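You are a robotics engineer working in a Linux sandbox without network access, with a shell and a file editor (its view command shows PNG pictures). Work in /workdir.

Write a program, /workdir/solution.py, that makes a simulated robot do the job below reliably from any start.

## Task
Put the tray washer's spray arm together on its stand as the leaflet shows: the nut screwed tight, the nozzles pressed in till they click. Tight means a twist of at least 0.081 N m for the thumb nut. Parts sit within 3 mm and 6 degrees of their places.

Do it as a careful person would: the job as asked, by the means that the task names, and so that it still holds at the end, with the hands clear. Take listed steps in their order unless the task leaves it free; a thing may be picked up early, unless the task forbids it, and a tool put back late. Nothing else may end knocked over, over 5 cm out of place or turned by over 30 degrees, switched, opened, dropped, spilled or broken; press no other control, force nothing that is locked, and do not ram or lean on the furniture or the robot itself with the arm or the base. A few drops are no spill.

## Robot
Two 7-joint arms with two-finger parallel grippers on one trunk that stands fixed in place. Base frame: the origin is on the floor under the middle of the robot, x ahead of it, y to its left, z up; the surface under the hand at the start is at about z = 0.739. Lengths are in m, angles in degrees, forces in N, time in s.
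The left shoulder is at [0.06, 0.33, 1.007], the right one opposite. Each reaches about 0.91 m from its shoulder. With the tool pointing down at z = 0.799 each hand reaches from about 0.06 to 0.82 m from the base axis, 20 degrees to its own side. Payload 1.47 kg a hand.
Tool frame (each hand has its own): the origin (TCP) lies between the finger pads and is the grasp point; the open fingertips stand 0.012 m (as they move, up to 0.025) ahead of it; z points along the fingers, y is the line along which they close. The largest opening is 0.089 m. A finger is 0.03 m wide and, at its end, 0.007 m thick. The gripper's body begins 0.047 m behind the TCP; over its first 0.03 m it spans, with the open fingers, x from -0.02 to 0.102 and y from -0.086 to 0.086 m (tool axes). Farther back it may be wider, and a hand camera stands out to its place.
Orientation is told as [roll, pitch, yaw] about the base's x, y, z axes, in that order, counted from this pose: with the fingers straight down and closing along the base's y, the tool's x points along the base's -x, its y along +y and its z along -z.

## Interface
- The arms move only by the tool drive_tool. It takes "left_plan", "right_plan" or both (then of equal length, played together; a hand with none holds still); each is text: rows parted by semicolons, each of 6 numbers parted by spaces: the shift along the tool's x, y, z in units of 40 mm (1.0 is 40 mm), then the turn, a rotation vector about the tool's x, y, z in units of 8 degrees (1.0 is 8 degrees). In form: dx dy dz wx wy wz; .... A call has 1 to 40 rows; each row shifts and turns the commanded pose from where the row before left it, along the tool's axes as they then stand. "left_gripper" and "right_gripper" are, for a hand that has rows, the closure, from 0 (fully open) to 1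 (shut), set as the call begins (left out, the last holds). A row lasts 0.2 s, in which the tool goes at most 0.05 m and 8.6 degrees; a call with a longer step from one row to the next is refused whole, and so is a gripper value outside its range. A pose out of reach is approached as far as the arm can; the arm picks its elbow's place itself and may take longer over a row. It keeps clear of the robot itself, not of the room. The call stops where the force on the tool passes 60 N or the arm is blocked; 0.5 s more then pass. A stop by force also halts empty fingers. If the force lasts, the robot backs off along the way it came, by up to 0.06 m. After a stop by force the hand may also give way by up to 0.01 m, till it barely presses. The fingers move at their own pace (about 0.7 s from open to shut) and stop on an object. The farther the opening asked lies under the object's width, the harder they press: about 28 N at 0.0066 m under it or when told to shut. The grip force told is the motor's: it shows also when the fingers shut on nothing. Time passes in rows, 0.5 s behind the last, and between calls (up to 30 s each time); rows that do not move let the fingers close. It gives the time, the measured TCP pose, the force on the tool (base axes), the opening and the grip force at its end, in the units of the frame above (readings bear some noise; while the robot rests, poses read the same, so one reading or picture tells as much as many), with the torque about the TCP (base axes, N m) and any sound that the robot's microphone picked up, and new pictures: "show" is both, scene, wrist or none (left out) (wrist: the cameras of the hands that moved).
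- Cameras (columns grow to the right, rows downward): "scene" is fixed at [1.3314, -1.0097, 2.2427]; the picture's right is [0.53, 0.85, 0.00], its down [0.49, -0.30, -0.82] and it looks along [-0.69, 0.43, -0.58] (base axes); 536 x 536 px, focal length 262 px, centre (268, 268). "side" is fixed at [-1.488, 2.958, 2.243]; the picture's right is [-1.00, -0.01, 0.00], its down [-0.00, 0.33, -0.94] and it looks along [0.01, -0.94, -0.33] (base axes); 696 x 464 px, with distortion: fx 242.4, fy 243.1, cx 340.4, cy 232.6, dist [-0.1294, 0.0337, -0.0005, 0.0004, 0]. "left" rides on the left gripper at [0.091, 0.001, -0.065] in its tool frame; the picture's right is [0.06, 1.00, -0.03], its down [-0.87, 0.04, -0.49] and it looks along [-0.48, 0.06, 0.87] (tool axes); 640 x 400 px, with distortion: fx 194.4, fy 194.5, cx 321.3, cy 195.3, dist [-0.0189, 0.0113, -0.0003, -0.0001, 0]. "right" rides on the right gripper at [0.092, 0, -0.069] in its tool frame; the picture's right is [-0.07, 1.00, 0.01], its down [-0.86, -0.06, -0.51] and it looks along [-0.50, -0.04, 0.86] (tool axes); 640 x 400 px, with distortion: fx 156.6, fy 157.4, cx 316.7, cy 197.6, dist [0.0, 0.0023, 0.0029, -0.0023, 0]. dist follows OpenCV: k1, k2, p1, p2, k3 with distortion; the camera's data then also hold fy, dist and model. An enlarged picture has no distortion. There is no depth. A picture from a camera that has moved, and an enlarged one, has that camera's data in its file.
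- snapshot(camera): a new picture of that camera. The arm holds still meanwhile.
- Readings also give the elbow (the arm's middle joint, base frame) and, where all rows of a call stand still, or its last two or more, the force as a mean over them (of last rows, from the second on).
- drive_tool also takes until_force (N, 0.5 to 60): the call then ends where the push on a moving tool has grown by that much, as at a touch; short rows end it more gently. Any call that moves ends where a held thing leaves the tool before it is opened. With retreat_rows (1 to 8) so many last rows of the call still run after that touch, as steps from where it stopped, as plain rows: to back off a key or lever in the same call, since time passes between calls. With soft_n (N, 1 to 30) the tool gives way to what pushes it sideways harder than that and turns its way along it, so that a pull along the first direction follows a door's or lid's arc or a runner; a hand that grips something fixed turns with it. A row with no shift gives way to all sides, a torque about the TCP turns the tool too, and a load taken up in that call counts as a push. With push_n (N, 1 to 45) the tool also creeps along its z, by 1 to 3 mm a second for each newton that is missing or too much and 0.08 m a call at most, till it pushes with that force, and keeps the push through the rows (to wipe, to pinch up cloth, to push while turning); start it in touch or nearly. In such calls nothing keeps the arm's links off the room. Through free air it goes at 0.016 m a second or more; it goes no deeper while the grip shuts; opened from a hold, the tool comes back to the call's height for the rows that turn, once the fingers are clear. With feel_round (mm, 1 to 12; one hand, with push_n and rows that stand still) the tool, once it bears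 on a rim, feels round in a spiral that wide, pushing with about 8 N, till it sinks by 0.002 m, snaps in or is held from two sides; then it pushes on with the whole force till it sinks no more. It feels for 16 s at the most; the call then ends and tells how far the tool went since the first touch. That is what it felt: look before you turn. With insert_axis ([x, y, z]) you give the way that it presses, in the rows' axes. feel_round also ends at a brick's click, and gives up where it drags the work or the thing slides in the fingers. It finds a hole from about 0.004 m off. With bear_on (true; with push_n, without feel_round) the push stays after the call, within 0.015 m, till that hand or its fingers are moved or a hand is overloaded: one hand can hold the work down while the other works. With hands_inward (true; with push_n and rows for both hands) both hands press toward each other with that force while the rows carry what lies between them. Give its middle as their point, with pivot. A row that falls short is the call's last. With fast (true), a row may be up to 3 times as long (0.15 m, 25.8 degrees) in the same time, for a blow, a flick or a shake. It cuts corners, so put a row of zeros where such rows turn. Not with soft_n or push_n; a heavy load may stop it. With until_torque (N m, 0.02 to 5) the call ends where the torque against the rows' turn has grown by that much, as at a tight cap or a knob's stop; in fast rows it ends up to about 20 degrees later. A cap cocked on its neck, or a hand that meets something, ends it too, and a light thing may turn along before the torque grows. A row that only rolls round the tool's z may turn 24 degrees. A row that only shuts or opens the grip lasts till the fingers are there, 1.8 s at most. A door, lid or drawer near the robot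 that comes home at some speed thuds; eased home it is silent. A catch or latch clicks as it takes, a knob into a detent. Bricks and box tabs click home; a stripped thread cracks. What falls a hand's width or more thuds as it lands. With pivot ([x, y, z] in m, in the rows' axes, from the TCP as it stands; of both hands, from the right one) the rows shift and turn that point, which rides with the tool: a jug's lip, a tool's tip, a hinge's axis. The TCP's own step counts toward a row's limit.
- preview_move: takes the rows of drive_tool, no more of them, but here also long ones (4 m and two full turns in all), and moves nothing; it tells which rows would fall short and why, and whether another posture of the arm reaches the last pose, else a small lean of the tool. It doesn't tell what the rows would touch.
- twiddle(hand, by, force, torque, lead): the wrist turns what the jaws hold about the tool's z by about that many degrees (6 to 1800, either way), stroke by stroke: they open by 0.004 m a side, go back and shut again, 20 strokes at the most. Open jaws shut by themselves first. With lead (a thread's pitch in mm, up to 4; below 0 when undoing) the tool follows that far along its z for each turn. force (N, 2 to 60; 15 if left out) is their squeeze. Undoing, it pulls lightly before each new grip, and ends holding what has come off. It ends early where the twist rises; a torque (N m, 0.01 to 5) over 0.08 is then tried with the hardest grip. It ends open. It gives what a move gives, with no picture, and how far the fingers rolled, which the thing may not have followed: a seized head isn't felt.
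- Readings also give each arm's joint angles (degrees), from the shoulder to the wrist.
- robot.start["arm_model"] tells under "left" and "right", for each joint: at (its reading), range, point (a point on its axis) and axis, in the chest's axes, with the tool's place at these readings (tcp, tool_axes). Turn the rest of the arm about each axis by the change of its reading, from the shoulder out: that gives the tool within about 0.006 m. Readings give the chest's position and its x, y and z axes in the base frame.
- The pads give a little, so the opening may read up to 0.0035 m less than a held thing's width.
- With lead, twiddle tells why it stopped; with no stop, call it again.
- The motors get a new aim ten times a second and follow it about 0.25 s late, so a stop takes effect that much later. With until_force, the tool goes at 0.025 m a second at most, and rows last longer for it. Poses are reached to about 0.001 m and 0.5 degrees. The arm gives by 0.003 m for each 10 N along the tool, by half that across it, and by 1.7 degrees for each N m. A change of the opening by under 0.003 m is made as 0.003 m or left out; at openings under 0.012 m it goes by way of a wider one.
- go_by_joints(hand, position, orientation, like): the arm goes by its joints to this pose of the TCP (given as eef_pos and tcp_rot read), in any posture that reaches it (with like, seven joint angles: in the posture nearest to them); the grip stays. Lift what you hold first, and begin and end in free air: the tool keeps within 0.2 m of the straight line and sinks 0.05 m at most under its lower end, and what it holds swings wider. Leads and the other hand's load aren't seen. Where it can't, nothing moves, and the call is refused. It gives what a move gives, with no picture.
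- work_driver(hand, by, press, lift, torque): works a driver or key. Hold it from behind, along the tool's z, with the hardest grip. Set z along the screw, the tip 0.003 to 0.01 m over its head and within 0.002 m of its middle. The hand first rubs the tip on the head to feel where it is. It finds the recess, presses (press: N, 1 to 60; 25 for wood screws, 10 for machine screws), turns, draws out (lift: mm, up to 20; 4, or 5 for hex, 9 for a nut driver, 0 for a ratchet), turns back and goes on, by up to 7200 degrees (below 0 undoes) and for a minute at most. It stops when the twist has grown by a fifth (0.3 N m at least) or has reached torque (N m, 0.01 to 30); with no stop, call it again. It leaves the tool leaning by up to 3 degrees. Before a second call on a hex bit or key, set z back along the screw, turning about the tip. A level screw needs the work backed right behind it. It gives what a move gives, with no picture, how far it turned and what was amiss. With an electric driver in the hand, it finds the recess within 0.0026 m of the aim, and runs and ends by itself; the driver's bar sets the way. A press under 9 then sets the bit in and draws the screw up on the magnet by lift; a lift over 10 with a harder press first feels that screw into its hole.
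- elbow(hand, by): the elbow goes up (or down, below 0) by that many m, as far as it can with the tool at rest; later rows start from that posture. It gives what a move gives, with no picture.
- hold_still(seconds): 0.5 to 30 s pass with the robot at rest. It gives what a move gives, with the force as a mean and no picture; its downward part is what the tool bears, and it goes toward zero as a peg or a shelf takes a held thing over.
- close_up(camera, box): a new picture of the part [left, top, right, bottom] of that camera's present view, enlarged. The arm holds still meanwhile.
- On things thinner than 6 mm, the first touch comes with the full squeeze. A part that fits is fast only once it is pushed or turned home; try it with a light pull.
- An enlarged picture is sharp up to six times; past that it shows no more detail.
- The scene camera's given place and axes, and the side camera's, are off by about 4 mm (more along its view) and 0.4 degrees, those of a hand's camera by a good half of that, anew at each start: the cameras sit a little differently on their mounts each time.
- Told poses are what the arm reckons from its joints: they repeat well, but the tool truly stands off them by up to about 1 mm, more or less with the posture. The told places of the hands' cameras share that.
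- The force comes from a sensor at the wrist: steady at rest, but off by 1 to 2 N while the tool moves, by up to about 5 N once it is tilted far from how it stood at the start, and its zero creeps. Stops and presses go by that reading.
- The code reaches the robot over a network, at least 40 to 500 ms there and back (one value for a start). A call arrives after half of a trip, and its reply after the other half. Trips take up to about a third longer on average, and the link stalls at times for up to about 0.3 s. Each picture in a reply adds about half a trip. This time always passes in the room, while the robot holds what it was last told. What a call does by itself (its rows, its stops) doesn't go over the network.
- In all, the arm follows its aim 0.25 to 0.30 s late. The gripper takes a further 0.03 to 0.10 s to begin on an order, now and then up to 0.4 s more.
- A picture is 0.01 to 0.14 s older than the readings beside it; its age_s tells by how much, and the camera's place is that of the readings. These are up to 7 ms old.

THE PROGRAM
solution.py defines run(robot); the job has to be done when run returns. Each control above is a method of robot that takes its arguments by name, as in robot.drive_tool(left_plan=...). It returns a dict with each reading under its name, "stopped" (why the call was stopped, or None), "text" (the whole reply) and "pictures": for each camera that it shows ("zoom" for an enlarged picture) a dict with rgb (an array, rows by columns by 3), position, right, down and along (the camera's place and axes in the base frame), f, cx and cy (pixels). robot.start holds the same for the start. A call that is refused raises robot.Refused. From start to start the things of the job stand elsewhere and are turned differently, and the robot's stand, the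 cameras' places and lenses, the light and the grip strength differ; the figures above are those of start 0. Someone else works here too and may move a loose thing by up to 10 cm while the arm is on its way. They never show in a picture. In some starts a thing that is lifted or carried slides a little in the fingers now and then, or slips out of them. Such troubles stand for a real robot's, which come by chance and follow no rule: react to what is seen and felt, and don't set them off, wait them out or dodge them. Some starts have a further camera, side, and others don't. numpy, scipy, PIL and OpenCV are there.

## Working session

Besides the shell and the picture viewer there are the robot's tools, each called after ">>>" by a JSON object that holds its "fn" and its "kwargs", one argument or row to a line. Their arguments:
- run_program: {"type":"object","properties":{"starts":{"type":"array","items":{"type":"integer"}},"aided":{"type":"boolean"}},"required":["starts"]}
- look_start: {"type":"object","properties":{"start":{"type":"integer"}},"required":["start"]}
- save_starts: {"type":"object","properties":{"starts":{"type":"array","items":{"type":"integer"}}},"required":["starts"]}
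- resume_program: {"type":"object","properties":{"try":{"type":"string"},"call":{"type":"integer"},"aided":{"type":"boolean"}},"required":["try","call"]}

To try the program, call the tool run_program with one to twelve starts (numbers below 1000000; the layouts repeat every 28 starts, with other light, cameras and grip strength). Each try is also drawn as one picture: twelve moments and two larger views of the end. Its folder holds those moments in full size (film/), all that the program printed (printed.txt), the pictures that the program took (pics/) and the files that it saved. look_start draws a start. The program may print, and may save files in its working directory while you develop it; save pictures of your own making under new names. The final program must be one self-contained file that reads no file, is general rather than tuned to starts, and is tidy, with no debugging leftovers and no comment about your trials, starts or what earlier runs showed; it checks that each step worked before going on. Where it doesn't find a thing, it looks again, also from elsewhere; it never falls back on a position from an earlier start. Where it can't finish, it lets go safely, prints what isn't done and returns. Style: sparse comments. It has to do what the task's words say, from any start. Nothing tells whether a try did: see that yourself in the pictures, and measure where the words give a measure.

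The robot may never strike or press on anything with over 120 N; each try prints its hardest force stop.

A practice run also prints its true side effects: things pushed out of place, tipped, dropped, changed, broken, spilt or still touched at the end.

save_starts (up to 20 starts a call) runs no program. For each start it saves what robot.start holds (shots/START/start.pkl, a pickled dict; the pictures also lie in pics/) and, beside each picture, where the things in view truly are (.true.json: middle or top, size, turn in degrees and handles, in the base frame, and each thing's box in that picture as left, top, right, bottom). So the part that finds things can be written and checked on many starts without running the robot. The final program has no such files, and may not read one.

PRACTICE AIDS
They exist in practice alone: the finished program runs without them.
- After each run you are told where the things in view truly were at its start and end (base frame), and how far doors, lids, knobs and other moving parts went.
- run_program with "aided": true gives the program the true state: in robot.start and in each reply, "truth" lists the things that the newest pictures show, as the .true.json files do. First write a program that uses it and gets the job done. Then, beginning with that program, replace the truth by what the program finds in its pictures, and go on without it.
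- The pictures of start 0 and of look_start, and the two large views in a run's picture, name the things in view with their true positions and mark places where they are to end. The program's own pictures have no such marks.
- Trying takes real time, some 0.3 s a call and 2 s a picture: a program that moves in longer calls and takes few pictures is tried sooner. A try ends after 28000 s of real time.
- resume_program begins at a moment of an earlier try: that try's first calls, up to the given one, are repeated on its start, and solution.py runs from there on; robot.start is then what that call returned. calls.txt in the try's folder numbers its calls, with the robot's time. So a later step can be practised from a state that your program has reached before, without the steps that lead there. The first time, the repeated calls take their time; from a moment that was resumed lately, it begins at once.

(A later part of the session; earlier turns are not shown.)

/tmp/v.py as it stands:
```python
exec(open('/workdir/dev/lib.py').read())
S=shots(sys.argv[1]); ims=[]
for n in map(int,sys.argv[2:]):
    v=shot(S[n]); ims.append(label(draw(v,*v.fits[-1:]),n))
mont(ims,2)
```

```bash
cd /workdir && ./build.sh dev/trace.py && (nohup python3 dev/plan2.py 60 260 > /tmp/plan2.txt 2>&1 &) ; cat src/e_parts.py src/f_find.py src/d_fit.py; cat dev/ex.py; cat dev/lib.py
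```

```text
2184 solution.py


# ---------------------------------------------------------------- the parts

MM = 0.001
PROFILES = {  # (radius, height) in mm from foot to top, before scaling
    "stand": [(85, 0), (85, 11), (22, 11), (20.8, 42), (7.4, 42), (7.7, 80.5), (3.7, 85), (3.7, 95.5), (2.8, 96.5)],
    "ring": [(16.05, 0.1), (16, 10.7), (8.7, 10.7)],
    "nut": [(4.2, 0), (8.45, 0), (8.45, 3), (13.6, 4.5), (13.6, 14.5), (8.45, 15), (4.2, 15)],
    "nozzle": [(4.6, 1.2), (4.8, 10), (9, 10), (9.15, 21.4), (5.7, 26.4)],
}
KIND = {"yellow": "ring", "black": "ring", "green": "nut", "red": "nozzle", "blue": "nozzle",
        "bar": "bar", "stand": "stand"}
HEIGHT = {"stand": 96, "ring": 10.7, "nut": 15, "nozzle": 26, "bar": 18.7}
WIDTH = {"stand": 170, "ring": 32, "nut": 27.5, "nozzle": 18, "bar": 34.3}
COLLAR, STEM, HOLDER_FLOOR, BAR_LENGTH, END_CAP, SOCKET_RADIUS = 42.3, 10, 6.5, 341.4, 6.1, 5.0
SOCKETS = tuple(47.7 * k for k in (-3, -2, -1, 1, 2, 3))


class Part:
    """A part's shape at a pose: foot is the middle of its underside, axes[:, 2] its own up."""

    def __init__(self, name, foot, scale, axes=None):
        self.name, self.kind, self.scale = name, KIND[name], scale
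        self.foot = np.array(foot, float)
        self.axes = np.eye(3) if axes is None else axes
        self.height, self.width = HEIGHT[self.kind] * MM * scale, WIDTH[self.kind] * MM * scale
        self.middle = self.foot + self.axes[:, 2] * self.height / 2
        self.top = self.foot + self.axes[:, 2] * self.height
        self.upright = self.axes[2, 2] > 0.9

    def __str__(self):
        return self.kind if self.name == self.kind else f"{self.name} {self.kind}"

    def at(self, mm):
        return self.foot + np.asarray(mm, float) * MM * self.scale @ self.axes.T

    def moved(self, shift=(0, 0, 0), rotation=np.eye(3), about=None):
        about = self.middle if about is None else about
        return Part(self.name, about + rotation @ (self.foot - about) + shift, self.scale, rotation @ self.axes)

    def carried(self, old, new):
        """Where it is after the tool that holds it has gone from pose old to pose new."""
        return self.moved(new[0] - old[0], new[1] @ old[1].T, old[0])

    def outline(self, view, above=-1.0):
        eye = (view.origin - self.foot) @ self.axes / (MM * self.scale)
        points, tangents, visible = bar_edges(eye) if self.kind == "bar" else turned_edges(PROFILES[self.kind], eye)
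        return self.at(points), tangents @ self.axes.T, visible & (points[:, 2] > above)

    def skin(self, grow=0.0):
        """Points whose hull holds the part."""
        if self.kind == "bar":
            a, b = BAR_LENGTH / 2 + grow, WIDTH["bar"] / 2 + grow
            return self.at(grid(np.linspace(-a, a, 17), [-b, b], [-grow, HEIGHT["bar"] + grow]))
        return self.at(np.vstack([circle(r + grow, h + dh, 12)[0]
                                  for r, h in PROFILES[self.kind] for dh in (-grow, grow)]))

    def solid(self):
        if self.kind == "bar":
            return balls(self.at(grid(np.linspace(-162, 162, 24), [-9, 9], [10])), 0.011)
        if self.kind == "stand":
            return np.vstack([balls(self.at(np.vstack([circle(r, 0, r // 2)[0] for r in (32, 50, 68)])), 0.011),
                              balls(self.at(circle(80, 6, 64)[0]), 0.006),
                              balls(self.at([[0, 0, 15], [0, 0, 30]]), 0.024),
                              balls(self.at(grid([0], [0], [58, 68, 78, 89])), 0.009)])
        return balls(self.top - self.axes[:, 2] * 0.007, self.width / 2 + 0.001)

    def span(self, pose):
        """Its size between the fingers of a tool at this pose."""
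        return float(np.ptp(self.skin() @ pose[1][:, 1])) if not self.upright else self.width


def balls(points, radius):
    points = np.reshape(points, (-1, 3))
    return np.c_[points, np.full(len(points), radius)]


def circle(radius, height, count, x=0.0):
    a = np.arange(count) * 2 * np.pi / count
    c, s, zero = np.cos(a), np.sin(a), np.zeros(count)
    return np.stack([x + radius * c, radius * s, zero + height], 1), np.stack([-s, c, zero], 1)


def turned_edges(profile, eye):
    """The rims and flanks of a turned body, and which of their points the eye sees."""
    edges = [circle(r, h, 36 if r > 5 else 18) for r, h in profile]
    walls = [(a, b) for a, b in zip(profile, profile[1:]) if b[1] > a[1]]
    off_axis = max(np.hypot(eye[0], eye[1]), 1e-6)
    flanks_seen = []
    for (r0, h0), (r1, h1) in walls:
        reach = (r0 + (r1 - r0) * (eye[2] - h0) / (h1 - h0)) / off_axis
        sides = [heading(bearing(eye) + s * np.degrees(np.arccos(np.clip(reach, -1, 1)))) for s in (-1, 1)]
        edges.append(lines([(d * r0 + UP * h0, d * r1 + UP * h1) for d in sides], int(min(12, (h1 - h0) / 2 + 1))))
        flanks_seen += [abs(reach) < 0.8] * len(edges[-1][0])
    points, tangents = (np.vstack(a) for a in zip(*edges))
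    visible = np.r_[np.ones(len(points) - len(flanks_seen), bool), flanks_seen]
    way = eye - points
    nearest = -(points[:, :2] * way[:, :2]).sum(1) / ((way[:, :2] ** 2).sum(1) + 1e-9)
    for (r0, h0), (r1, h1) in walls:
        enter, leave = np.sort([(h - points[:, 2]) / (way[:, 2] + 1e-9) for h in (h0 + 0.1, h1 - 0.1)], 0)
        t = np.clip(nearest, np.maximum(enter, 0), leave)
        x, y, z = (points + way * t[:, None]).T
        visible &= (leave <= 0) | (np.hypot(x, y) > r0 + (r1 - r0) * (z - h0) / (h1 - h0) - 0.15)
    return points, tangents, visible


def bar_edges(eye):
    a, b, h = BAR_LENGTH / 2, WIDTH["bar"] / 2, HEIGHT["bar"]
    edges = [circle(SOCKET_RADIUS, h, 24, x) + (eye[2] > h,) for x in SOCKETS] + [circle(8.2, h, 32) + (eye[2] > h,)]
    for s in (-1, 1):
        edges.append(lines([[(s * (a - END_CAP), -b, h), (s * (a - END_CAP), b, h)]], 10) + (eye[2] > h,))
        for z, open_face in ((h, eye[2] > h), (0, eye[2] < 0)):
            edges.append(lines([[(-a, s * b, z), (a, s * b, z)]], 28) + (open_face or s * eye[1] > b,))
            edges.append(lines([[(s * a, -b, z), (s * a, b, z)]], 6) + (open_face or s * eye[0] > a,))
    return (np.vstack([e[0] for e in edges]), np.vstack([e[1] for e in edges]),
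            np.concatenate([np.full(len(e[0]), e[2]) for e in edges]))


def fit_part(views, part, shifts, turns=(), growth=0.0, about=None, above=-1.0):
    """The part moved by up to the given shifts and turns (rotation vectors) and resized, to match the pictures."""
    shifts, turns = np.reshape(shifts, (-1, 3)), np.reshape(turns, (-1, 3))
    n, m = len(shifts), len(turns)

    def placed(x):
        new = part.moved(x[:n] @ shifts, rot(x[n:n + m] @ turns), about)
        return Part(part.name, new.foot, part.scale * (1 + growth * x[-1]), new.axes)

    count = n + m + (growth > 0)
    x, quality = fit(views, lambda x, view: placed(x).outline(view, above), np.zeros(count), np.ones(count),
                     (1, 0.4, 0.15) if count < 3 else (1, 0.6, 0.3, 0.15))
    return placed(x), quality


def fit_attitude(views, part):
    """A turned part matched to the pictures at any tilt; one that nearly stands or lies is set so."""
    def refit(guess, reach):
        return fit_part(views, guess, np.eye(3) * reach, guess.axes[:, :2].T * reach * 75)

    tilts = [(0, 0), (0, 180)] + [(yaw, 90) for yaw in range(0, 360, 30)] + [(yaw, 45) for yaw in range(0, 360, 45)]
    rough = sorted((refit(part.moved(rotation=turn(heading(yaw), tilt)), 0.004) for yaw, tilt in tilts),
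                   key=lambda found: -found[1])
    seen, quality = best_fit(refit(guess, 0.002) for guess, _ in rough[:5])
    up = seen.axes[:, 2] * (np.sign(seen.axes[2, 2]) if part.kind == "ring" else 1)
    tilt = angle_between(up, UP)
    tilt -= wrap(tilt, 90) * (abs(wrap(tilt, 90)) < 10)
    return part.moved(seen.middle - part.middle, turn(heading(bearing(up) + 90), tilt)), quality


def coloured(view, part):
    """Whether the picture has the part's colour within its outline; black is the lack of any."""
    inside = view.hull(part.skin()) & (view.open > 0)
    if inside.sum() < 20:
        return False
    shares = {name: view.colours.like(name)[inside].mean() for name in HUES}
    return shares[part.name] > 0.25 if part.name in shares else max(shares.values()) < 0.35


def best_fit(fits):
    return max(fits, key=lambda found: found[1], default=(None, 0.0))


def level(reach):
    return [[reach, 0, 0], [0, reach, 0]]


# ---------------------------------------------------------------- searching the table

class Area:
    """A level grid onto which pictures are laid, so that what lies at that height agrees between them."""

    def __init__(self, centre=(0.65, 0.0), half=(0.42, 0.68), cell=0.003):
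        xs, ys = (np.arange(c - h, c + h, cell) for c, h in zip(centre, np.broadcast_to(half, 2)))
        self.cell = cell
        self.points = grid(xs, ys, [0.0]).reshape(len(xs), len(ys), 3)

    def layers(self, views, z, image_of):
        """Each view's image on the grid, with the weight that it deserves there."""
        for view in views:
            points = self.points + UP * z
            pixels = view.project(points)
            distance = np.linalg.norm(points - view.origin, axis=-1)
            steep = ramp((view.origin[2] - z) / distance, 0.3, 0.75)
            weight = (view.sample(view.open, pixels) > 0.99) * steep * (0.5 / np.maximum(distance, 0.3))
            yield view.sample(image_of(view), pixels), weight.astype(np.float32)

    def blend(self, views, z, image_of, treat=lambda layer: layer):
        total, weights = 0.0, 0.08
        for layer, weight in self.layers(views, z, image_of):
            total, weights = total + treat(layer) * weight, weights + weight
        return total / weights

    def disc(self, radius, hole=-1.0):
        n = int(radius / self.cell)
        r = np.hypot(*np.mgrid[-n:n + 1, -n:n + 1]) * self.cell
        return ((r <= radius) & (r > hole)).astype(np.uint8)

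    def mean(self, layer, radius, hole=-1.0):
        kernel = self.disc(radius, hole).astype(np.float32)
        return cv2.filter2D(layer, -1, kernel / kernel.sum())

    def shifted(self, layer, offset):
        return np.roll(layer, [-int(round(d / self.cell)) for d in offset[:2]], (0, 1))

    def peaks(self, score, least, apart):
        """The best places, best first, as (score, point)."""
        score, found = score.copy(), []
        while score.max() > least and len(found) < 8:
            point = self.points[np.unravel_index(score.argmax(), score.shape)]
            found.append((float(score.max()), point))
            score[np.linalg.norm(self.points - point, axis=-1) < apart] = least
        return found


def spot_stands(views, table):
    area = Area(cell=0.005)
    slate = area.blend(views, table + 0.01, lambda view: view.colours.like("stand"))
    score = area.mean(slate, 0.08, 0.04) - area.mean(slate, 0.115, 0.095)
    return [(s, at_height(p, table)) for s, p in area.peaks(score, 0.3, 0.12)]


def spot_parts(views, area, name, z):
    """Blobs of that part's colour and size whose middle is at height z."""
    radius = WIDTH[KIND[name]] * MM / 2

    def small(layer):
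        return layer - cv2.morphologyEx(layer, cv2.MORPH_OPEN, area.disc(radius + 0.009))

    blobs = area.blend(views, z, lambda view: view.colours.like(name), small)
    score = area.mean(blobs, radius) - 1.5 * area.mean(blobs, radius + 0.018, radius + 0.011)
    return [(s, at_height(p, z)) for s, p in area.peaks(score, 0.2, 0.025)]


def triangulate(views, name, near):
    """Where the lines of sight to the blob of that colour near this point cross, or None."""
    area = Area(near, 0.04, 0.001)
    blobs = [blob for rise in np.arange(-0.012, 0.021, 0.004) for blob in spot_parts(views, area, name, near[2] + rise)]
    if not blobs:
        return None
    _, place = max(blobs, key=lambda blob: blob[0] - 12 * norm((blob[1] - near)[:2]))
    area, normal, moment = Area(place, 0.022, 0.001), np.eye(3) * 0.01, place * 0.01
    for view, (layer, weight) in zip(views, area.layers(views, place[2], lambda view: view.colours.like(name))):
        centre = np.average(area.points.reshape(-1, 3), 0, (layer * weight).ravel() + 1e-6) + UP * place[2]
        ray = unit(centre - view.origin)
        aside = np.eye(3) - np.outer(ray, ray)
        normal, moment = normal + aside, moment + aside @ centre
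    return np.linalg.solve(normal, moment)


def spot_bar(views, area, z, scale):
    """The best row of seven dark holes at height z, as (score, middle, yaw)."""
    def holes(layer):
        core = cv2.GaussianBlur(layer, (0, 0), 0.002 / area.cell)
        around = np.sort([area.shifted(core, heading(a) * 0.011) for a in range(0, 360, 45)], 0)
        return ramp(around[1] - core, 0.01, 0.15)

    found = area.blend(views, z, lambda view: view.colours.light,
                       lambda layer: cv2.dilate(holes(layer), area.disc(0.0035)))
    found = cv2.GaussianBlur(found, (0, 0), 1.0)
    best = (0.0, None, None)
    for yaw in np.arange(0, 180, 1.5):
        way = heading(yaw) * MM * scale
        row = [area.shifted(found, way * x) for x in SOCKETS]
        gaps = sum(area.shifted(found, way * x) for x in range(-120, 121, 48))
        score = (sum(row) + found - gaps + 2 * sum(np.minimum(row[i], row[5 - i]) for i in range(3))) / 13
        if score.max() > best[0]:
            best = (float(score.max()), at_height(area.points[np.unravel_index(score.argmax(), score.shape)], z), yaw)
    return best


def spot_clutter(views, table):
    """Points that fill the tall coloured things on the table."""
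    cell, heights = 0.02, np.arange(0.045, 0.2, 0.02)
    points = Area(half=(0.46, 0.7), cell=cell).points[:, :, None] + UP * (table + heights)[:, None]
    seen, filled = 0, 0
    for view in views:
        vivid = cv2.morphologyEx((view.colours.saturation > 0.38).astype(np.float32), cv2.MORPH_CLOSE, np.ones((7, 7)))
        shown = view.shows(points)
        seen, filled = seen + shown, filled + (shown & (view.sample(vivid, view.project(points)) > 0.5))
    solid = (seen >= 3) & (filled >= 0.85 * seen)
    labels, count = ndimage.label(solid)
    grounded = [i for i in range(1, count + 1) if (labels[:, :, 0] == i).sum() >= 5]
    solid = np.maximum.accumulate(np.isin(labels, grounded)[:, :, ::-1], 2)[:, :, ::-1]
    shell = solid & ~ndimage.binary_erosion(solid)
    return np.vstack([points[shell], points[:, :, 0][solid[:, :, 0]] - UP * 0.025])


# ---------------------------------------------------------------- fitting outlines to pictures

def edge_profiles(view, outline, x, reach, samples):
    """Edge strength across each visible point of an outline, and how each parameter shifts that point."""
    points, tangents, visible = outline(x, view)
    pixels = view.project(points)
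    along = unit(view.project(points + 1e-4 * tangents) - pixels)
    across = along[:, ::-1] * [1, -1]
    shifts = np.stack([((view.project(outline(x + 0.01 * d, view)[0]) - pixels) * across).sum(1) * 100
                       for d in np.diag(reach)], 1)
    span = np.linalg.norm(shifts, axis=1) * 1.3 + 4
    keep = visible & view.shows(points) & (span < 400)
    pixels, along, across, shifts, span = (a[keep] for a in (pixels, along, across, shifts, span))
    line = pixels[:, None] + across[:, None] * (span[:, None] * np.linspace(-1, 1, samples))[..., None]
    usual = np.exp(view.sample(view.tone, line).mean(1, keepdims=True)) + 5
    slope, askew = (np.linalg.norm((view.sample(view.image, line + d) - view.sample(view.image, line - d)) / usual, axis=2)
                    for d in (across[:, None], along[:, None]))
    strength = np.maximum(slope - askew, 0) * (view.sample(view.open, line) > 0.99)
    nearby = ndimage.maximum_filter1d(strength, samples // 3, axis=1)
    return strength / (nearby + 0.08), shifts / span[:, None] * (samples // 2)


def fit(views, outline, start, reach, rounds=(1, 0.4, 0.15), samples=121):
    """The parameters within reach of start that lay the outline on the pictures' edges, and how well (0 to 1)."""
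    def places(trials):
        return np.clip(np.rint(trials @ shifts.T).astype(int) + samples // 2, 0, samples - 1)

    x, random, quality = np.array(start, float), np.random.default_rng(0), 0.0
    offsets = np.arange(samples) - samples // 2
    for share in rounds:
        step = np.array(reach, float) * share
        strength, shifts = (np.vstack(a) for a in zip(*[edge_profiles(v, outline, x, step, samples) for v in views]))
        if len(strength) < 12:
            return x, 0.0
        best, rows = np.zeros(len(x)), np.arange(len(strength))
        for spread, blur, count in ((1, 4, 1500), (0.4, 2.5, 500), (0.15, 1.5, 300)):
            trials = np.vstack([best, best + spread * random.uniform(-1, 1, (count, len(x)))])
            smooth = ndimage.gaussian_filter1d(strength, blur, axis=1)
            best = trials[smooth[rows, places(trials)].mean(1).argmax()]
        for width in (6, 6, 5, 5, 4, 4):
            pull = smooth * np.exp(-0.5 * ((offsets - (shifts @ best)[:, None]) / (2 * width)) ** 2)
            miss = offsets[pull.argmax(1)] - shifts @ best
            weighted = shifts.T * pull.max(1) / (1 + (2 * miss / width) ** 2)
            best = best + np.linalg.solve(weighted @ shifts + 20 * np.eye(len(x)), weighted @ miss)
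        x, quality = x + best * step, float(smooth[rows, places(best)].mean())
    return x, quality


def lines(ends, count):
    """Points and directions along straight edges, each given by its two ends."""
    ends = np.asarray(ends, float)
    a, d = ends[:, :1], ends[:, 1:] - ends[:, :1]
    points = a + d * ((np.arange(count) + 0.5) / count)[:, None]
    return points.reshape(-1, 3), np.repeat(unit(d[:, 0]), count, 0)
exec(open('/workdir/dev/lib.py').read())
import os
NM={'yellow':'yellow bearing ring','black':'black bearing ring','green':'thumb nut','red':'red nozzle','blue':'blue nozzle'}
def pairs(pattern):
    for d in sorted(glob.glob('/workdir/runs/'+pattern)):
        if not os.path.exists(d+'/shots.pkl'): continue
        run=os.path.basename(d); S=shots(run)
        for blk in open(d+'/log.txt').read().split('> examine <')[1:]:
            name,g=re.match(r'(\w+) \[(.*?)\]',blk).groups(); g=np.array(g.split(),float)/1e3; ns=[int(n) for n in re.findall(r'#(\d+) close_up',blk)[:2]]
            if len(ns)<2 or len(S[ns[1]]['fits'])<20: continue
            ts=[min(S[n]['truth'].get(NM[name],[]),key=lambda t:norm(g-t['centre']),default=None) for n in ns]
            if None in ts or norm(g-ts[1]['centre'])>.025: continue
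            yield run,name,g,[S[n] for n in ns],ts
if __name__=='__main__':
    good=[]
    for run,name,g,ss,ts in pairs(sys.argv[1]):
        f=max(ss[1]['fits'][-5:],key=lambda f:f[4]); p=Part(*f[:4]); e=norm(p.middle-ts[1]['centre'])*1e3; dt=abs(wrap(angle_between(p.axes[:,2],UP)-ts[1]['tilt'],180 if KIND[name]=='ring' else 360))
        if e>3.5 or dt>10: print(run,ss[1]['n'],name,'q%.2f e%.1f dt%.0f'%(f[4],e,dt),'moved between %.0f'%(norm(np.subtract(ts[0]['centre'],ts[1]['centre']))*1e3),'tri',((triangulate([shot(s) for s in ss],name,g)-ts[1]['centre'])*1e3).round())
        else: good.append(f[4])
    print(len(good),np.percentile(good,[0,5,25,50]).round(2))
import glob,pickle,re,sys,time
for _f in sorted(glob.glob('/workdir/src/*.py')): exec(compile(open(_f).read(),_f,'exec'))
from PIL import Image
np.set_printoptions(precision=4,suppress=True,linewidth=160)
def tool_of(read,h):
    return np.array(read[h+'_eef_pos']),Rotation.from_euler('xyz',read[h+'_tcp_rot'],degrees=True).as_matrix()@TOOL_DOWN,read[h+'_width']
SURV={int(re.search(r'start(\d+)',f).group(1)):f for f in sorted(glob.glob('/workdir/runs/01[34]*/survey.pkl'))}
def survey(n):
    D=pickle.load(open(SURV[n],'rb')); V={}
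    for p in D['pics']:
        if p['cam'] in('scene','side'): continue
        h=p['cam'] if p['cam']!='zoom' else p['tag'][4:]
        t=tool_of(p['read'],h); v=View(p['pic'],t[:2],t[2]); v.rgb=np.float32(p['pic']['rgb']); v.hand=h; v.read=p['read']; V[(p['tag'] if p['cam']!='zoom' else p['tag'][:4])+h[0].upper()]=v
    T={}
    for t in D['truth']: T.setdefault(t['name'],[]).append(t)
    return V,T,D
def mont(ims,cols,name='/workdir/pics/a.png',scale=1):
    ims=[Image.fromarray(np.clip(i,0,255).astype(np.uint8)) for i in ims]
    ims=[i.resize((int(i.width*scale),int(i.height*scale)),Image.LANCZOS) for i in ims]
    w=max(i.width for i in ims);h=max(i.height for i in ims)
    M=Image.new('RGB',(w*cols,h*((len(ims)+cols-1)//cols)))
    for k,i in enumerate(ims): M.paste(i,(k%cols*w,k//cols*h))
    M.save(name)
def label(im,t):
    im=np.ascontiguousarray(np.clip(im,0,255).astype(np.uint8)); cv2.putText(im,str(t),(3,16),0,0.55,(255,0,255),2); return im
import json
def load(f,shift=(0,0,0)):
    c=json.load(open(f+'.json')); c['rgb']=np.array(Image.open(f+'.png').convert('RGB'))
    v=View(c,(np.array([0,0,9.]),np.eye(3)),0.089); v.rgb=np.float32(c['rgb']); return v
def draw(v,*outs,gain=1.3,k=1):
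    im=np.ascontiguousarray(np.clip(v.rgb*gain,0,255).astype(np.uint8)); im=cv2.resize(im,None,fx=k,fy=k)
    for o in outs:
        if isinstance(o,Part): o=o.outline(v)
        for u in v.project(o[0])[np.broadcast_to(o[2],len(o[0]))]:
            if abs(u).max()<2000: cv2.circle(im,tuple(np.round(((u+.5)*k-.5)*16).astype(int)),20,(255,0,255),-1,cv2.LINE_AA,4)
    return im
CAL=sorted(glob.glob('/workdir/runs/01[56]*/calib.pkl'))
def calib(f):
    D=pickle.load(open(f,'rb')); out=[]
    for p in D['pics']:
        v=View(p['pic'],p['pose'],p['opening']); v.rgb=np.float32(p['pic']['rgb']); v.tag=p['tag']; v.hand=p['hand']; v.pic=p['pic']
        if 'truth' in p:
            t=p['truth']; v.part=Part(v.tag,at_height(t['centre'],t['foot_top_z'][0]),D['s'],turn(UP,t['yaw']))
        out.append(v)
    return out
def snap(v,o,rng=5):
    P,Tn,vis=o; px=v.project(P); al=unit(v.project(P+1e-4*Tn)-px); ac=al[:,::-1]*[1,-1]
    t=np.linspace(-rng,rng,8*rng+1); line=px[:,None]+ac[:,None]*t[None,:,None]
    g=np.linalg.norm(sum(v.sample(v.tone,line+ac[:,None]+al[:,None]*k)-v.sample(v.tone,line-ac[:,None]+al[:,None]*k) for k in(-2,0,2)),axis=2)/3
    i=g.argmax(1); ok=vis&v.shows(P)&(g.max(1)>.06)&(i>0)&(i<len(t)-1)&v.frames(P,rng+4)
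    return np.where(ok)[0],line[np.arange(len(i)),i][ok],ac[ok]
def shots(run):
    d=glob.glob('/workdir/runs/'+run)[0]; out={}
    fs=sorted(f for f in glob.glob(d+'/pics/*.png') if '/000_' not in f); S=pickle.load(open(d+'/shots.pkl','rb'))
    for s,f in zip(S,fs): s['file']=f; out[s['n']]=s
    return out
def shot(s):
    rgb=np.array(Image.open(s['file']).convert('RGB')); v=View({**s['pic'],'rgb':rgb},s['pose'],s['opening']); v.rgb=np.float32(rgb); v.s=s
    v.fits=[Part(*f[:4]) for f in s['fits']]; return v
def state(run,n=None):
    D=pickle.load(open(f'/workdir/runs/{run}/states.pkl','rb')); D=D[n or min(D)]
    def obj(o):
        if isinstance(o,tuple) and o[0] in('Part','Leaflet'): x=object.__new__(globals()[o[0]]); vars(x).update(o[1]); return x
        return [obj(x) for x in o] if isinstance(o,list) else o
    class R: start=pickle.load(open('/workdir/shots/0/start.pkl','rb'))
    J=Job(R); J.rig.state.update(D.pop('state'))
    for h,held,m in zip(J.hands,D.pop('held'),D.pop('mounts')): h.held=obj(held); vars(h.mount).update(m); h.arm=Kinematics(J.rig.state['arm_model'][h.name],np.array(J.rig.state['chest position']))
    for k,v in D.items(): setattr(J,k,obj(v))
    return J
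def rebuild(run):
    S=shots(run); t=open(f'/workdir/runs/{run}/log.txt').read().split('= survey')[0]; ns=[int(n) for n in re.findall(r'#(\d+) (?:snap|close)',t)]
    vs=[shot(S[n]) for n in ns if S[n]['opening']>.08]
    class R: start=pickle.load(open('/workdir/shots/0/start.pkl','rb'))
    J=Job(R); last=S[max(S)]; f=[f for n in sorted(S)[:14] for f in S[n]['fits']][-1]; J.stand=Part(*f[:4]); J.table=J.stand.foot[2]; J.scale=J.stand.scale
    J.leaflet=Leaflet.spot(vs,J.table); clear=[J.unblocked(v) for v in vs]; J.clutter=spot_clutter(clear,J.table); J.take_stock(clear,Area(),COUNTS); J.views=vs
    return J
```

```bash
cd /workdir; cat src/h_hand.py src/c_view.py; sh dev/lg.sh 050_start73 598 625 200
```

```text
# ---------------------------------------------------------------- hands

ORIGIN = (np.zeros(3), np.eye(3))
WIDEST = 0.089
STILL = "0 0 0 0 0 0"
FINGER_EDGES = np.array([[(15.5, 8, -18.7), (15.5, 11.3, -18.7)], [(15.5, 7.3, -2), (15.5, 7.3, -16)],
                         [(15.5, 2.5, -1.8), (15.5, 6.6, -1.8)], [(12, 0.1, -1.5), (-12, 0.1, -1.5)],
                         [(-14.4, 0.1, -3), (-14.4, 0.1, -22)]])
LEVERS = np.array([0.7, 0.7, 0.5, 0.5, 0.3, 0.3, 0.15])


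def box_gap(points, radii, boxes):
    """The least gap between balls and boxes, each box given as its lowest and highest corner."""
    outside = np.maximum(np.maximum(boxes[:, :1] - points, points - boxes[:, 1:]), 0)
    return float((np.sqrt((outside ** 2).sum(2)) - radii).min(initial=1.0))


def part_gap(part, obstacles):
    half = np.array([BAR_LENGTH * MM * part.scale if part.kind == "bar" else part.width, part.width, part.height]) / 2
    return box_gap((obstacles[:, :3] - part.middle) @ part.axes, obstacles[:, 3], np.array([[-half, half]]))


def gripper_boxes(opening):
    w, tip = opening / 2, tip_length(opening)
    finger = np.array([[(-0.015, w, tip - 0.017), (0.015, w + 0.008, tip)],
                       [(-0.015, w, tip - 0.04), (0.015, w + 0.013, tip - 0.017)]])
    return np.vstack([finger, np.sort(finger * [1, -1, 1], 1), [
        [(-0.018, -w - 0.03, -0.047), (0.018, w + 0.03, tip - 0.042)],
        [(-0.022, -w - 0.042, -0.11), (0.022, w + 0.042, -0.047)],
        [(-0.042, -0.052, -0.28), (0.042, 0.052, -0.075)],
        [(0.0, -0.048, -0.11), (0.105, 0.048, -0.047)]]])


class Rig:
    def __init__(self, robot):
        self.robot, self.state = robot, dict(robot.start)
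        self.clicks = 0

    def call(self, control, **arguments):
        try:
            reply = getattr(self.robot, control)(**arguments)
        except self.robot.Refused as refusal:
            raise Trouble(f"{control} was refused: {refusal}") from refusal
        self.state.update(reply)
        self.clicks += any(sound in str(reply.get("heard")) for sound in ("snap", "click"))
        return reply


class Hand:
    def __init__(self, rig, name):
        self.rig, self.name, self.side = rig, name, SIDE[name]
        self.arm = Kinematics(rig.state["arm_model"][name], np.array(rig.state["chest position"]))
        self.mount = Camera(rig.robot.start["pictures"][name]).carried(self.pose, ORIGIN)
        self.mount_error = np.zeros(4)
        self.held = None

    def reading(self, what):
        return np.array(self.rig.state[f"{self.name}_{what}"], float)

    @property
    def pose(self):
        turned = Rotation.from_euler("xyz", self.reading("tcp_rot"), degrees=True)
        return self.reading("eef_pos"), turned.as_matrix() @ TOOL_DOWN

    @property
    def opening(self):
        return float(self.reading("width"))

    @property
    def joints(self):
        return np.radians(self.reading("joint angles"))

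    @property
    def force(self):
        return self.reading("contact_force")

    def twist(self, point):
        """The torque on the tool about the upright line through this point."""
        return float((self.reading("ft_torque") + np.cross(self.pose[0] - point, self.force))[2])

    def holding(self):
        return self.held.carried(ORIGIN, self.pose)

    def hold(self, part):
        self.held = part.carried(self.pose, ORIGIN)

    def check_load(self):
        if self.held and self.opening < 0.4 * self.holding().span(self.pose):
            lost, self.held = self.held, None
            raise Trouble(f"the {lost} has left the fingers")

    def camera(self, pose=None):
        return self.mount.carried(ORIGIN, pose or self.pose)

    def view(self, picture):
        p, R = self.pose
        roll = turn(R[:, 2], self.mount_error[3])
        true = {axis: roll @ picture[axis] for axis in ("right", "down", "along")}
        true["position"] = p + roll @ (picture["position"] - p + R @ self.mount_error[:3])
        return View({**picture, **true}, (p, R), self.opening)

    def look(self, points=None):
        """A picture, enlarged to these points if any are given."""
        camera = self.camera()
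        if points is None or not camera.frames(points).any():
            return self.view(self.rig.call("snapshot", camera=self.name)["pictures"][self.name])
        size = np.array([camera.width, camera.height])
        pixels = camera.project(points)
        pixels = np.clip(pixels[pixels[:, 0] > -9e3], 0, size)
        half = size / 2 * np.clip((np.ptp(pixels, axis=0) / size).max(), 1 / 6, 0.95)
        middle = np.clip((pixels.min(0) + pixels.max(0)) / 2, half, size - half)
        box = [int(v) for v in np.r_[middle - half, middle + half]]
        return self.view(self.rig.call("close_up", camera=self.name, box=box)["pictures"]["zoom"])

    def calibrate(self):
        """Finds how the camera truly sits (shift, roll) from where it shows the fingertips."""
        def outline(x, _):
            roll = turn(UP, x[3])
            return p + (points @ roll - x[:3]) @ R.T, tangents @ roll @ R.T, True

        self.grip(0.05)
        p, R = self.pose
        edges = FINGER_EDGES * MM + [0, self.opening / 2, tip_length(self.opening)]
        points, tangents = lines(np.vstack([edges, edges * [1, -1, 1]]), 10)
        view = self.look(p + grid([-0.02, 0.02], [-0.04, 0.04], [0.005, 0.028]) @ R.T)
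        view.open[:] = 1
        error, quality = fit([view], outline, np.zeros(4), [0.009, 0.009, 0.009, 1.5], (1, 0.6, 0.3, 0.15, 0.07))
        self.grip(WIDEST)
        if quality > 0.45:
            self.mount_error += error

    # ---- moving

    def rows(self, poses):
        rows, (p, R) = [], self.pose
        for next_p, next_R in poses:
            row = np.r_[(next_p - p) @ R / 0.04, np.degrees(rot_vector(R.T @ next_R)) / 8]
            rows.append(" ".join(f"{v:.5f}" for v in row))
            p, R = next_p, next_R
        return rows

    def drive(self, rows, **options):
        for i in range(0, len(rows), 40):
            reply = self.rig.call("drive_tool", **{f"{self.name}_plan": ";".join(rows[i:i + 40])}, **options)
            self.check_load()
            if reply["stopped"]:
                break
        return reply

    def shift(self, by, step=0.02, **options):
        p, R = self.pose
        return self.drive(self.rows(between((p, R), (p + by, R), step, 8)), **options)

    def swing(self, point, degrees, step, **options):
        angles = np.linspace(0, degrees, 2 + int(abs(degrees) / step - 0.01))[1:]
        return self.drive(self.rows([swung(self.pose, point, angle) for angle in angles]), **options)

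    def worry(self, move, laps):
        """Aims off by this shift and turn while the aim runs round a small circle, then comes back."""
        p, R = self.pose
        circling = [(p + move[:3] + heading(a) * 0.0028, rot(move[3:]) @ R) for a in range(0, 360 * laps + 1, 45)]
        self.drive(self.rows(circling + [(p, R)]))

    def settle(self, goal, within=0.0007, tries=4):
        for _ in range(tries):
            p, R = self.pose
            if norm(goal[0] - p) < within and norm(rot_vector(R.T @ goal[1])) < 0.01:
                break
            self.drive(self.rows(between((p, R), goal, 0.02, 8)))
        if norm(goal[0] - self.pose[0]) > 0.005:
            raise Trouble(f"the {self.name} hand does not reach its place")

    def grip(self, opening):
        if opening > self.opening:
            self.held = None
        return self.drive([STILL], **{f"{self.name}_gripper": float(np.clip(1 - opening / WIDEST, 0, 1))})

    # ---- planning

    def links(self, q):
        points = self.arm.forward(q)[0]
        return np.vstack([np.linspace(points[i], points[i + 1], n, endpoint=False)
                          for i, n in ((2, 4), (3, 2), (4, 9), (5, 2), (6, 1))])

    def solid(self, pose=None):
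        """Balls that hold the arm as it is, or as it would be at this pose."""
        (p, R), q = pose or self.pose, self.arm.elbow_up(pose) if pose else self.joints
        return np.vstack([balls(self.links(q), 0.07),
                          balls(p + np.array([[0, 0, -0.02], [0.04, 0, -0.08], [0, 0, -0.17]]) @ R.T, 0.09)])

    def clearance(self, q, pose, obstacles, table, opening, held):
        """The least gap that arm, gripper and load leave to the table and to the obstacles (balls)."""
        p, R = pose
        boxes = gripper_boxes(opening)
        near = obstacles[np.linalg.norm(obstacles[:, :3] - (p - 0.1 * R[:, 2]), axis=1) < 0.24 + obstacles[:, 3]]
        gaps = [box_gap((near[:, :3] - p) @ R, near[:, 3], boxes),
                p[2] + (boxes[4:] * R[2]).min(1).sum(1).min() - table - 0.004,
                (cdist(self.links(q), obstacles[:, :3]) - obstacles[:, 3]).min() - 0.052]
        if held:
            gaps.append(part_gap(held.carried(ORIGIN, pose), obstacles))
        return min(gaps)

    def effort(self, pose):
        """A small cost for the way from here to the pose."""
        roll = wrap(self.arm.sense * (bearing(pose[0] - self.arm.shoulder) - tool_yaw(pose)) - 180)
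        return norm(pose[0] - self.reading("eef_pos")) + abs(roll - self.reading("joint angles")[6]) / 250

    def strain(self, poses, obstacles, table, opening, held=None):
        """How cramped or stretched the arm is at these poses; infinite if it cannot take one of them."""
        worst = 0.0
        for pose in poses:
            q = self.arm.elbow_up(pose)
            gap = -1 if q is None else self.clearance(q, pose, obstacles, table, opening, held)
            if gap < 0:
                return np.inf
            _, _, _, elbow, twist, bend, roll = np.abs(np.degrees(q))
            worst = max(worst, 4 * ramp(gap, 0.025, 0) ** 2 + 4 * ramp(elbow, 60, 30) ** 2 + 3 * ramp(twist, 35, 80)
                        + 4 * ramp(bend, 30, 8) + 4 * ramp(roll, 140, 172))
        return worst

    def plain_ways(self, goal):
        """Straight to the goal or up, across and down, each way as the poses to stop at."""
        ends = (self.pose, goal)
        heights = min(p[2] for p, _ in ends) + np.array([0, 0.02, 0.05, 0.09, 0.14, 0.2, 0.28])
        return [[(at_height(p, z), R) for p, R in ends if p[2] < z] + [goal] for z in heights]

    def roundabout_ways(self, goal, table):
        ends, random = (self.pose, goal), np.random.default_rng(0)
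        for _ in range(80):
            p = (ends[0][0] + goal[0]) / 2 + random.normal(0, 0.13, 3)
            via = (at_height(p, table + random.uniform(0.15, 0.42)),
                   tool_axes(random.uniform(0, 360), random.uniform(-25, 15)))
            first, last = ([raised(end, 0.06)] * random.integers(2) for end in ends)
            yield first + [via] + last + [goal]

    def route(self, goal, obstacles, table):
        """Stops (pose, joints) that lead to the goal clear of the obstacles, or None."""
        def gap(q):
            pose = self.arm.pose(q)
            room = self.clearance(q, pose, obstacles, table, self.opening, self.held)
            return min(room, pose[0][2] - table - 0.05), pose[0]

        def passes(a, b, margin):
            return all(room >= min([margin] + [g - 0.003 + 0.12 * norm(p - end) for g, end in ends])
                       for room, p in map(gap, np.linspace(a, b, 3 + int(norm((b - a) * LEVERS) / 0.015))))

        final = self.arm.elbow_up(goal)
        if final is None or gap(final)[0] < -0.004:
            return None
        ends = [gap(self.joints), gap(final)]
        plain, roundabout = self.plain_ways(goal), list(self.roundabout_ways(goal, table))
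        for ways, margin in ((plain, 0.03), (plain, 0.018), (roundabout, 0.025), (plain + roundabout, 0.008)):
            for poses in ways:
                joints = [self.arm.elbow_up(pose) for pose in poses]
                if all(q is not None for q in joints) and all(
                        passes(a, b, margin) for a, b in zip([self.joints] + joints, joints)):
                    return list(zip(poses, joints))
        return None

    def sweep(self, pose, joints):
        """The poses that the tool passes while the joints turn evenly to these angles."""
        count = 2 + int(np.abs(joints - self.joints).max() / 0.25)
        stops = [self.pose] + [self.arm.pose(q) for q in np.linspace(self.joints, joints, count)[1:-1]] + [pose]
        return [step for a, b in zip(stops, stops[1:]) for step in between(a, b, 0.025, 8)]

    def travel(self, goal, obstacles, table):
        stops = self.route(goal, obstacles, table)
        if stops is None:
            raise Trouble(f"the {self.name} hand finds no clear way")
        for pose, joints in stops:
            angles = Rotation.from_matrix(pose[1] @ TOOL_DOWN).as_euler("xyz", degrees=True)
            try:
                reply = self.rig.call("go_by_joints", hand=self.name, position=pose[0].tolist(),
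                                      orientation=angles.tolist(), like=np.degrees(joints).tolist())
            except Trouble:
                reply = self.drive(self.rows(self.sweep(pose, joints)))
            self.check_load()
            if reply["stopped"]:
                raise Trouble(f"the {self.name} hand was stopped on its way: {reply['stopped']}")


# ---------------------------------------------------------------- pictures

HUES = {"red": (-6, 38), "yellow": (51, 26), "green": (124, 49), "blue": (216, 33)}


def ramp(value, low, high):
    return np.clip((value - low) / (high - low), 0, 1)


class Colours:
    """Lightness, hue and saturation of log colours, against the plain background among the samples."""

    def __init__(self, tone, samples):
        tint = samples - samples.mean(1, keepdims=True)
        plain = samples[np.argsort(np.abs(tint - np.median(tint, 0)).sum(1))[:int(0.85 * len(samples))]]
        plain = plain[np.argsort(plain.mean(1))[int(0.45 * len(plain)):int(0.85 * len(plain))]]
        r, g, b = np.moveaxis(tone - np.median(plain, 0), -1, 0)
        warm, lime = r - (g + b) / 2, (g - b) * 0.866
        self.light = (r + g + b) / 3
        self.hue = np.degrees(np.arctan2(lime, warm))
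        self.saturation = np.hypot(warm, lime)

    def like(self, name):
        if name == "black":
            return ramp(-self.light, 0.25, 0.55) * ramp(self.saturation, 0.34, 0.24)
        if name == "stand":
            return ramp(-self.light, 0.15, 0.35) * ramp(self.saturation * np.cos(np.radians(self.hue - 216)), 0.04, 0.1) \
                * ramp(self.saturation, 0.55, 0.4)
        hue, spread = HUES[name]
        return ramp(self.saturation, *((0.15, 0.3) if name == "green" else (0.26, 0.42))) \
            * ramp(np.abs(wrap(self.hue - hue)), spread + 12, spread - 12)


class Camera:
    def __init__(self, picture):
        self.height, self.width = np.shape(picture["rgb"])[:2]
        self.origin = np.array(picture["position"], float)
        self.axes = np.array([picture["right"], picture["down"], picture["along"]], float)
        self.f = np.array([picture["f"], picture.get("fy", picture["f"])], float)
        self.centre = np.array([picture["cx"], picture["cy"]], float) - 0.5
        self.dist = np.array(picture.get("dist", np.zeros(5)), float)

    def carried(self, old, new):
        camera, R = copy.copy(self), new[1] @ old[1].T
        camera.origin, camera.axes = new[0] + R @ (self.origin - old[0]), self.axes @ R.T
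        return camera

    def distort(self, xy):
        if not self.dist.any():
            return xy
        k1, k2, p1, p2, k3 = self.dist
        x, y = xy[..., 0], xy[..., 1]
        r2 = np.minimum(x * x + y * y, 7.0)
        gain = 1 + r2 * (k1 + r2 * (k2 + r2 * k3))
        return np.stack([x * gain + 2 * p1 * x * y + p2 * (r2 + 2 * x * x),
                         y * gain + p1 * (r2 + 2 * y * y) + 2 * p2 * x * y], -1)

    def project(self, points):
        c = (np.asarray(points) - self.origin) @ self.axes.T
        pixels = self.distort(c[..., :2] / np.maximum(c[..., 2:], 1e-3)) * self.f + self.centre
        ahead = np.hypot(c[..., 0], c[..., 1]) < 3.5 * c[..., 2]
        return np.where(ahead[..., None], pixels, -1e4)

    def frames(self, points, border=4):
        pixels = self.project(points)
        return ((pixels > border) & (pixels < np.array([self.width, self.height]) - border)).all(-1)


class View(Camera):
    """A hand's picture; open is 1 where nothing is known to block the view."""

    def __init__(self, picture, pose, opening):
        super().__init__(picture)
        self.pose, self.opening = pose, opening
        self.image = cv2.GaussianBlur(np.asarray(picture["rgb"], np.float32) + 12, (0, 0), 0.8)
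        self.tone = np.log(self.image)
        self.open = np.ones((self.height, self.width), np.float32)
        self.mask_gripper()
        self.colours = Colours(self.tone, self.tone[::4, ::4][self.open[::4, ::4] >= self.open[::4, ::4].mean()])

    @staticmethod
    def sample(image, pixels):
        pixels = np.asarray(pixels, np.float32)
        flat = pixels.reshape(-1, 2)
        padded = np.vstack([flat, np.zeros((1024 - len(flat) % 1024, 2), np.float32)]).reshape(-1, 1024, 2)
        values = cv2.remap(np.asarray(image, np.float32), padded, None, cv2.INTER_LINEAR)
        return values.reshape((-1,) + image.shape[2:])[:len(flat)].reshape(pixels.shape[:-1] + image.shape[2:])

    def shows(self, points):
        return self.sample(self.open, self.project(points)) > 0.99

    def hull(self, points):
        mask = np.zeros((self.height, self.width), np.uint8)
        pixels = self.project(points).reshape(-1, 2)
        pixels = pixels[pixels[:, 0] > -9e3]
        if len(pixels) > 2:
            cv2.fillConvexPoly(mask, cv2.convexHull(np.round(pixels).astype(np.int32)), 1)
        return mask > 0

    def without(self, *bodies):
        view = copy.copy(self)
        for points in bodies:
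            view.open = view.open * ~self.hull(points)
        return view

    def mask_gripper(self):
        (p, R), w, tip = self.pose, self.opening / 2, tip_length(self.opening)
        body = self.hull(p + grid([-0.02, 0.05], np.linspace(-0.045, 0.045, 9), [-0.062, -0.054]) @ R.T)
        self.open[np.maximum.accumulate(body, 0)] = 0
        for s in (-1, 1):
            for box in (grid([-0.016, 0.016], s * np.array([w, w + 0.009]), [tip + 0.001, -0.03]),
                        grid([-0.016, 0.016], s * np.array([w, w + 0.015]), [tip - 0.017, -0.03]),
                        grid([-0.02, 0.02], s * np.linspace(w, w + 0.04, 5), [tip - 0.04, -0.06])):
                self.open[self.hull(p + box @ R.T)] = 0
#598 t1070 go_by l  p[605.1 180.1 825.7] r[-0 0 -180] F[0.9 0.8 -0.4] w40.0 T0.02 
> confirm left <red [601.5 180 752.9] y0.4 t90.0 err[0.5 -0 -0.1] tt90>
#599 close_up l
fit <red [602.2 179.8 752.9] y0.3 t90.0 err[1.2 -0.2 -0.1] tt90> q0.40 
fit <red [602.2 179.8 752.9] y0.3 t90.0 err[1.2 -0.2 -0.1] tt90> q0.40 
= confirm <red [602.2 179.8 752.9] y0.3 t90.0 err[1.2 -0.2 -0.1] tt90> 
> close_on left <red [602.2 179.8 752.9] y0.3 t90.0 err[1.2 -0.2 -0.1] tt90> ([605.7 179.8 770.8] y-180 l0)
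#600 l  p[605.5 179.7 801.2] r[0 0 -180] F[1.2 0.7 -0.3] w40.0 T0.02 
#601 l until_force=6 p[605.8 179.7 770.3] r[0 0 -180] F[1 0.8 -0.1] w40.0 T0.02 
#602 l gripper=1 p[605.7 179.7 770.4] r[0 0 -180] F[1 0.8 0] w26.0 T0.02 
#603 l  p[605.8 180.1 825.6] r[0 0 -180] F[0.4 0.8 -0.7] w26.0 T0.01 
> check_grip left
#604 close_up l
fit <red [600.5 180.2 806.6] y0.3 t90.0 err[-1.5 0.2 -1.4] tt91> q0.45 
fit <red [600.4 180.2 806.5] y0.5 t90.0 err[-1.6 0.2 -1.5] tt91> q0.47 
> put_down left
#605 t1082 go_by l  p[605.7 180 827.5] r[0 0 -180] F[0.7 1 -0.9] w26.0 T0.02 
#606 l  p[604.9 179.3 779.1] r[-0 0 -180] F[0.5 0.7 -0.4] w26.0 T0.02 
#607 l until_force=3 p[605.3 179.8 770.5] r[-0 0 -180] F[0.7 0.7 -0.2] w26.0 T0.02 stop14 the force on the too
#608 l gripper=0.551 p[605.3 179.8 770.5] r[-0 0 -180] F[0.6 0.8 -0.2] w40.0 T0.02 
#609 l  p[604.2 179.4 825.4] r[-0 0 -180] F[1.3 0.6 -0.4] w40.0 T0.02 
> examine <red [600 180 752.9] y-0.2 t90.3>
> go_and_look [0.6 0.18 0.7659] ()
#610 t1092 go_by l  p[599.5 179.9 851.5] r[-0 0 -180] F[0.9 0.5 -0.3] w40.0 T0.02 
= go_and_look left 
#611 close_up l
> go_and_look [0.6 0.18 0.7659] ([0.6915 0.1755 0.9199])
#612 t1095 go_by l  p[600.3 179.9 851.8] r[-0 0 -100] F[0.6 1 -0.2] w40.0 T0.02 
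= go_and_look left 
#613 close_up l
fit <red [601 179.8 751.8] y0.9 t21.2 err[0 -1.2 -1.2] tt90> q0.30 
fit <red [600.5 175.5 749.9] y0.3 t168.5 err[-0.5 -5.5 -3.1] tt90> q0.28 
fit <red [600.4 177 748.4] y-0.5 t101.5 err[-0.6 -4 -4.6] tt90> q0.27 
fit <red [597.6 178.8 753.1] y44.0 t108.3 err[-3.4 -2.2 0.1] tt90> q0.23 
= examine <red [601 180.2 756.3] y1.1 t23.6 err[0 -0.8 3.3] tt90> 
> uncover 
> plan_bar_turn <bar [683.2 24.7 805.5] y50.6 t0.0 err[0.2 -0.3 -0.5] tt0>
> take <red [601 180.2 756.3] y1.1 t23.6 err[0 -0.8 3.3] tt90> left ([599.9 185.2 783] y-164 l0)
#614 l gripper=0.642 p[600.3 179.8 851.8] r[-0 0 -100] F[0.7 0.9 -0.1] w31.9 T0.02 
#615 t1101 go_by l  p[599.4 185.4 838.3] r[-0 0 -164] F[0.2 1.2 -0.3] w31.9 T0.02 
> confirm left <red [601 180.2 756.3] y1.1 t23.6 err[0 -0.8 3.3] tt90>
#616 close_up l
fit <red [605.8 180.1 756.3] y1.1 t23.6 err[4.8 -0.9 3.3] tt90> q0.34 
fit <red [605.9 180.1 756.3] y1.1 t23.6 err[4.9 -0.9 3.3] tt90> q0.34 
= confirm <red [605.9 180.1 756.3] y1.1 t23.6 err[4.9 -0.9 3.3] tt90> 
> close_on left <red [605.9 180.1 756.3] y1.1 t23.6 err[4.9 -0.9 3.3] tt90> ([604.7 185.1 783] y-164 l0)
#617 l  p[605.3 185.3 813.5] r[-0 0 -164] F[0.6 0.6 -0.1] w31.9 T0.02 
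#618 l until_force=6 p[604.7 184 782.5] r[-0 0 -164] F[0.6 0.7 -0.2] w31.9 T0.02 
#619 l gripper=1 p[606.8 185.3 788.1] r[0 0 -164] F[1.8 2.2 4.9] w0.0 T0.0 | stop1 the force on the too
#620 l gripper=0.642 p[606.8 185.2 788.1] r[-0 0 -164] F[0.5 1.1 -0.1] w31.9 T0.02 
#621 l  p[605.4 184.3 840.1] r[-0 -0 -164] F[1.2 1 -0.6] w31.9 T0.01 
!! close_on Trouble('the fingers missed the red nozzle')
> back_off 
> press_in red 143 True
> find_bar 
> go_and_look [0.6832 0.0247 0.8389]
#622 l gripper=0.494 p[605.1 184.3 840.6] r[-0 -0 -164] F[0.7 1 -0.3] w44.8 T0.02 
#623 t1115 go_by l  p[683 25.8 923.3] r[0 15 -180] F[0.7 1.2 -0.2] w44.8 T-0.02 
= go_and_look left 
> aim_at_spindle left <bar [683.2 24.7 805.5] y50.6 t0.0 err[0.2 -0.3 -0.5] tt0>
#624 close_up l
fit <stand [683.2 24.4 791.3] err[0.2 0.4 -0.7] tt0> q0.58 
fit <stand [683.2 24.4 792] err[0.2 0.4 -0] tt0> q0.61 
fit <stand [683.2 24.4 791.9] err[0.2 0.4 -0.1] tt0> q0.61 
= aim_at_spindle <bar [683.2 24.4 806.1] y50.6 t0.0 err[0.2 -0.6 0.1] tt0> 
> sight_bar left <bar [683.2 24.4 806.1] y50.6 t0.0 err[0.2 -0.6 0.1] tt0>
#625 close_up l
fit <bar [683.1 23.8 807.3] y50.6 t0.0 err[0.1 -1.2 1.3] tt0> q0.68 
= sight_bar <bar [683.1 23.8 807.3] y50.6 t0.0 err[0.1 -1.2 1.3] tt0> 
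= find_bar left 
> stands_in <red [773.2 133.9 817.8] y50.6 t0.0>
> examine <red [773.2 133.9 821.8] y50.6 t0.0>
> go_and_look [0.7732 0.1339 0.8348] ()
```

```bash
cd /workdir && cat dev/v.py; python3 dev/v.py 050_start73 611 613
```

```text
exec(open('/workdir/dev/lib.py').read())
ims=[]
for a in sys.argv[1:]:
    if 'start' in a: S=shots(a); continue
    v=shot(S[int(a)]); ims.append(label(draw(v,*v.fits[-1:]),a))
mont(ims,2 if len(ims)<5 else 3,scale=1 if len(ims)<5 else .75)
```

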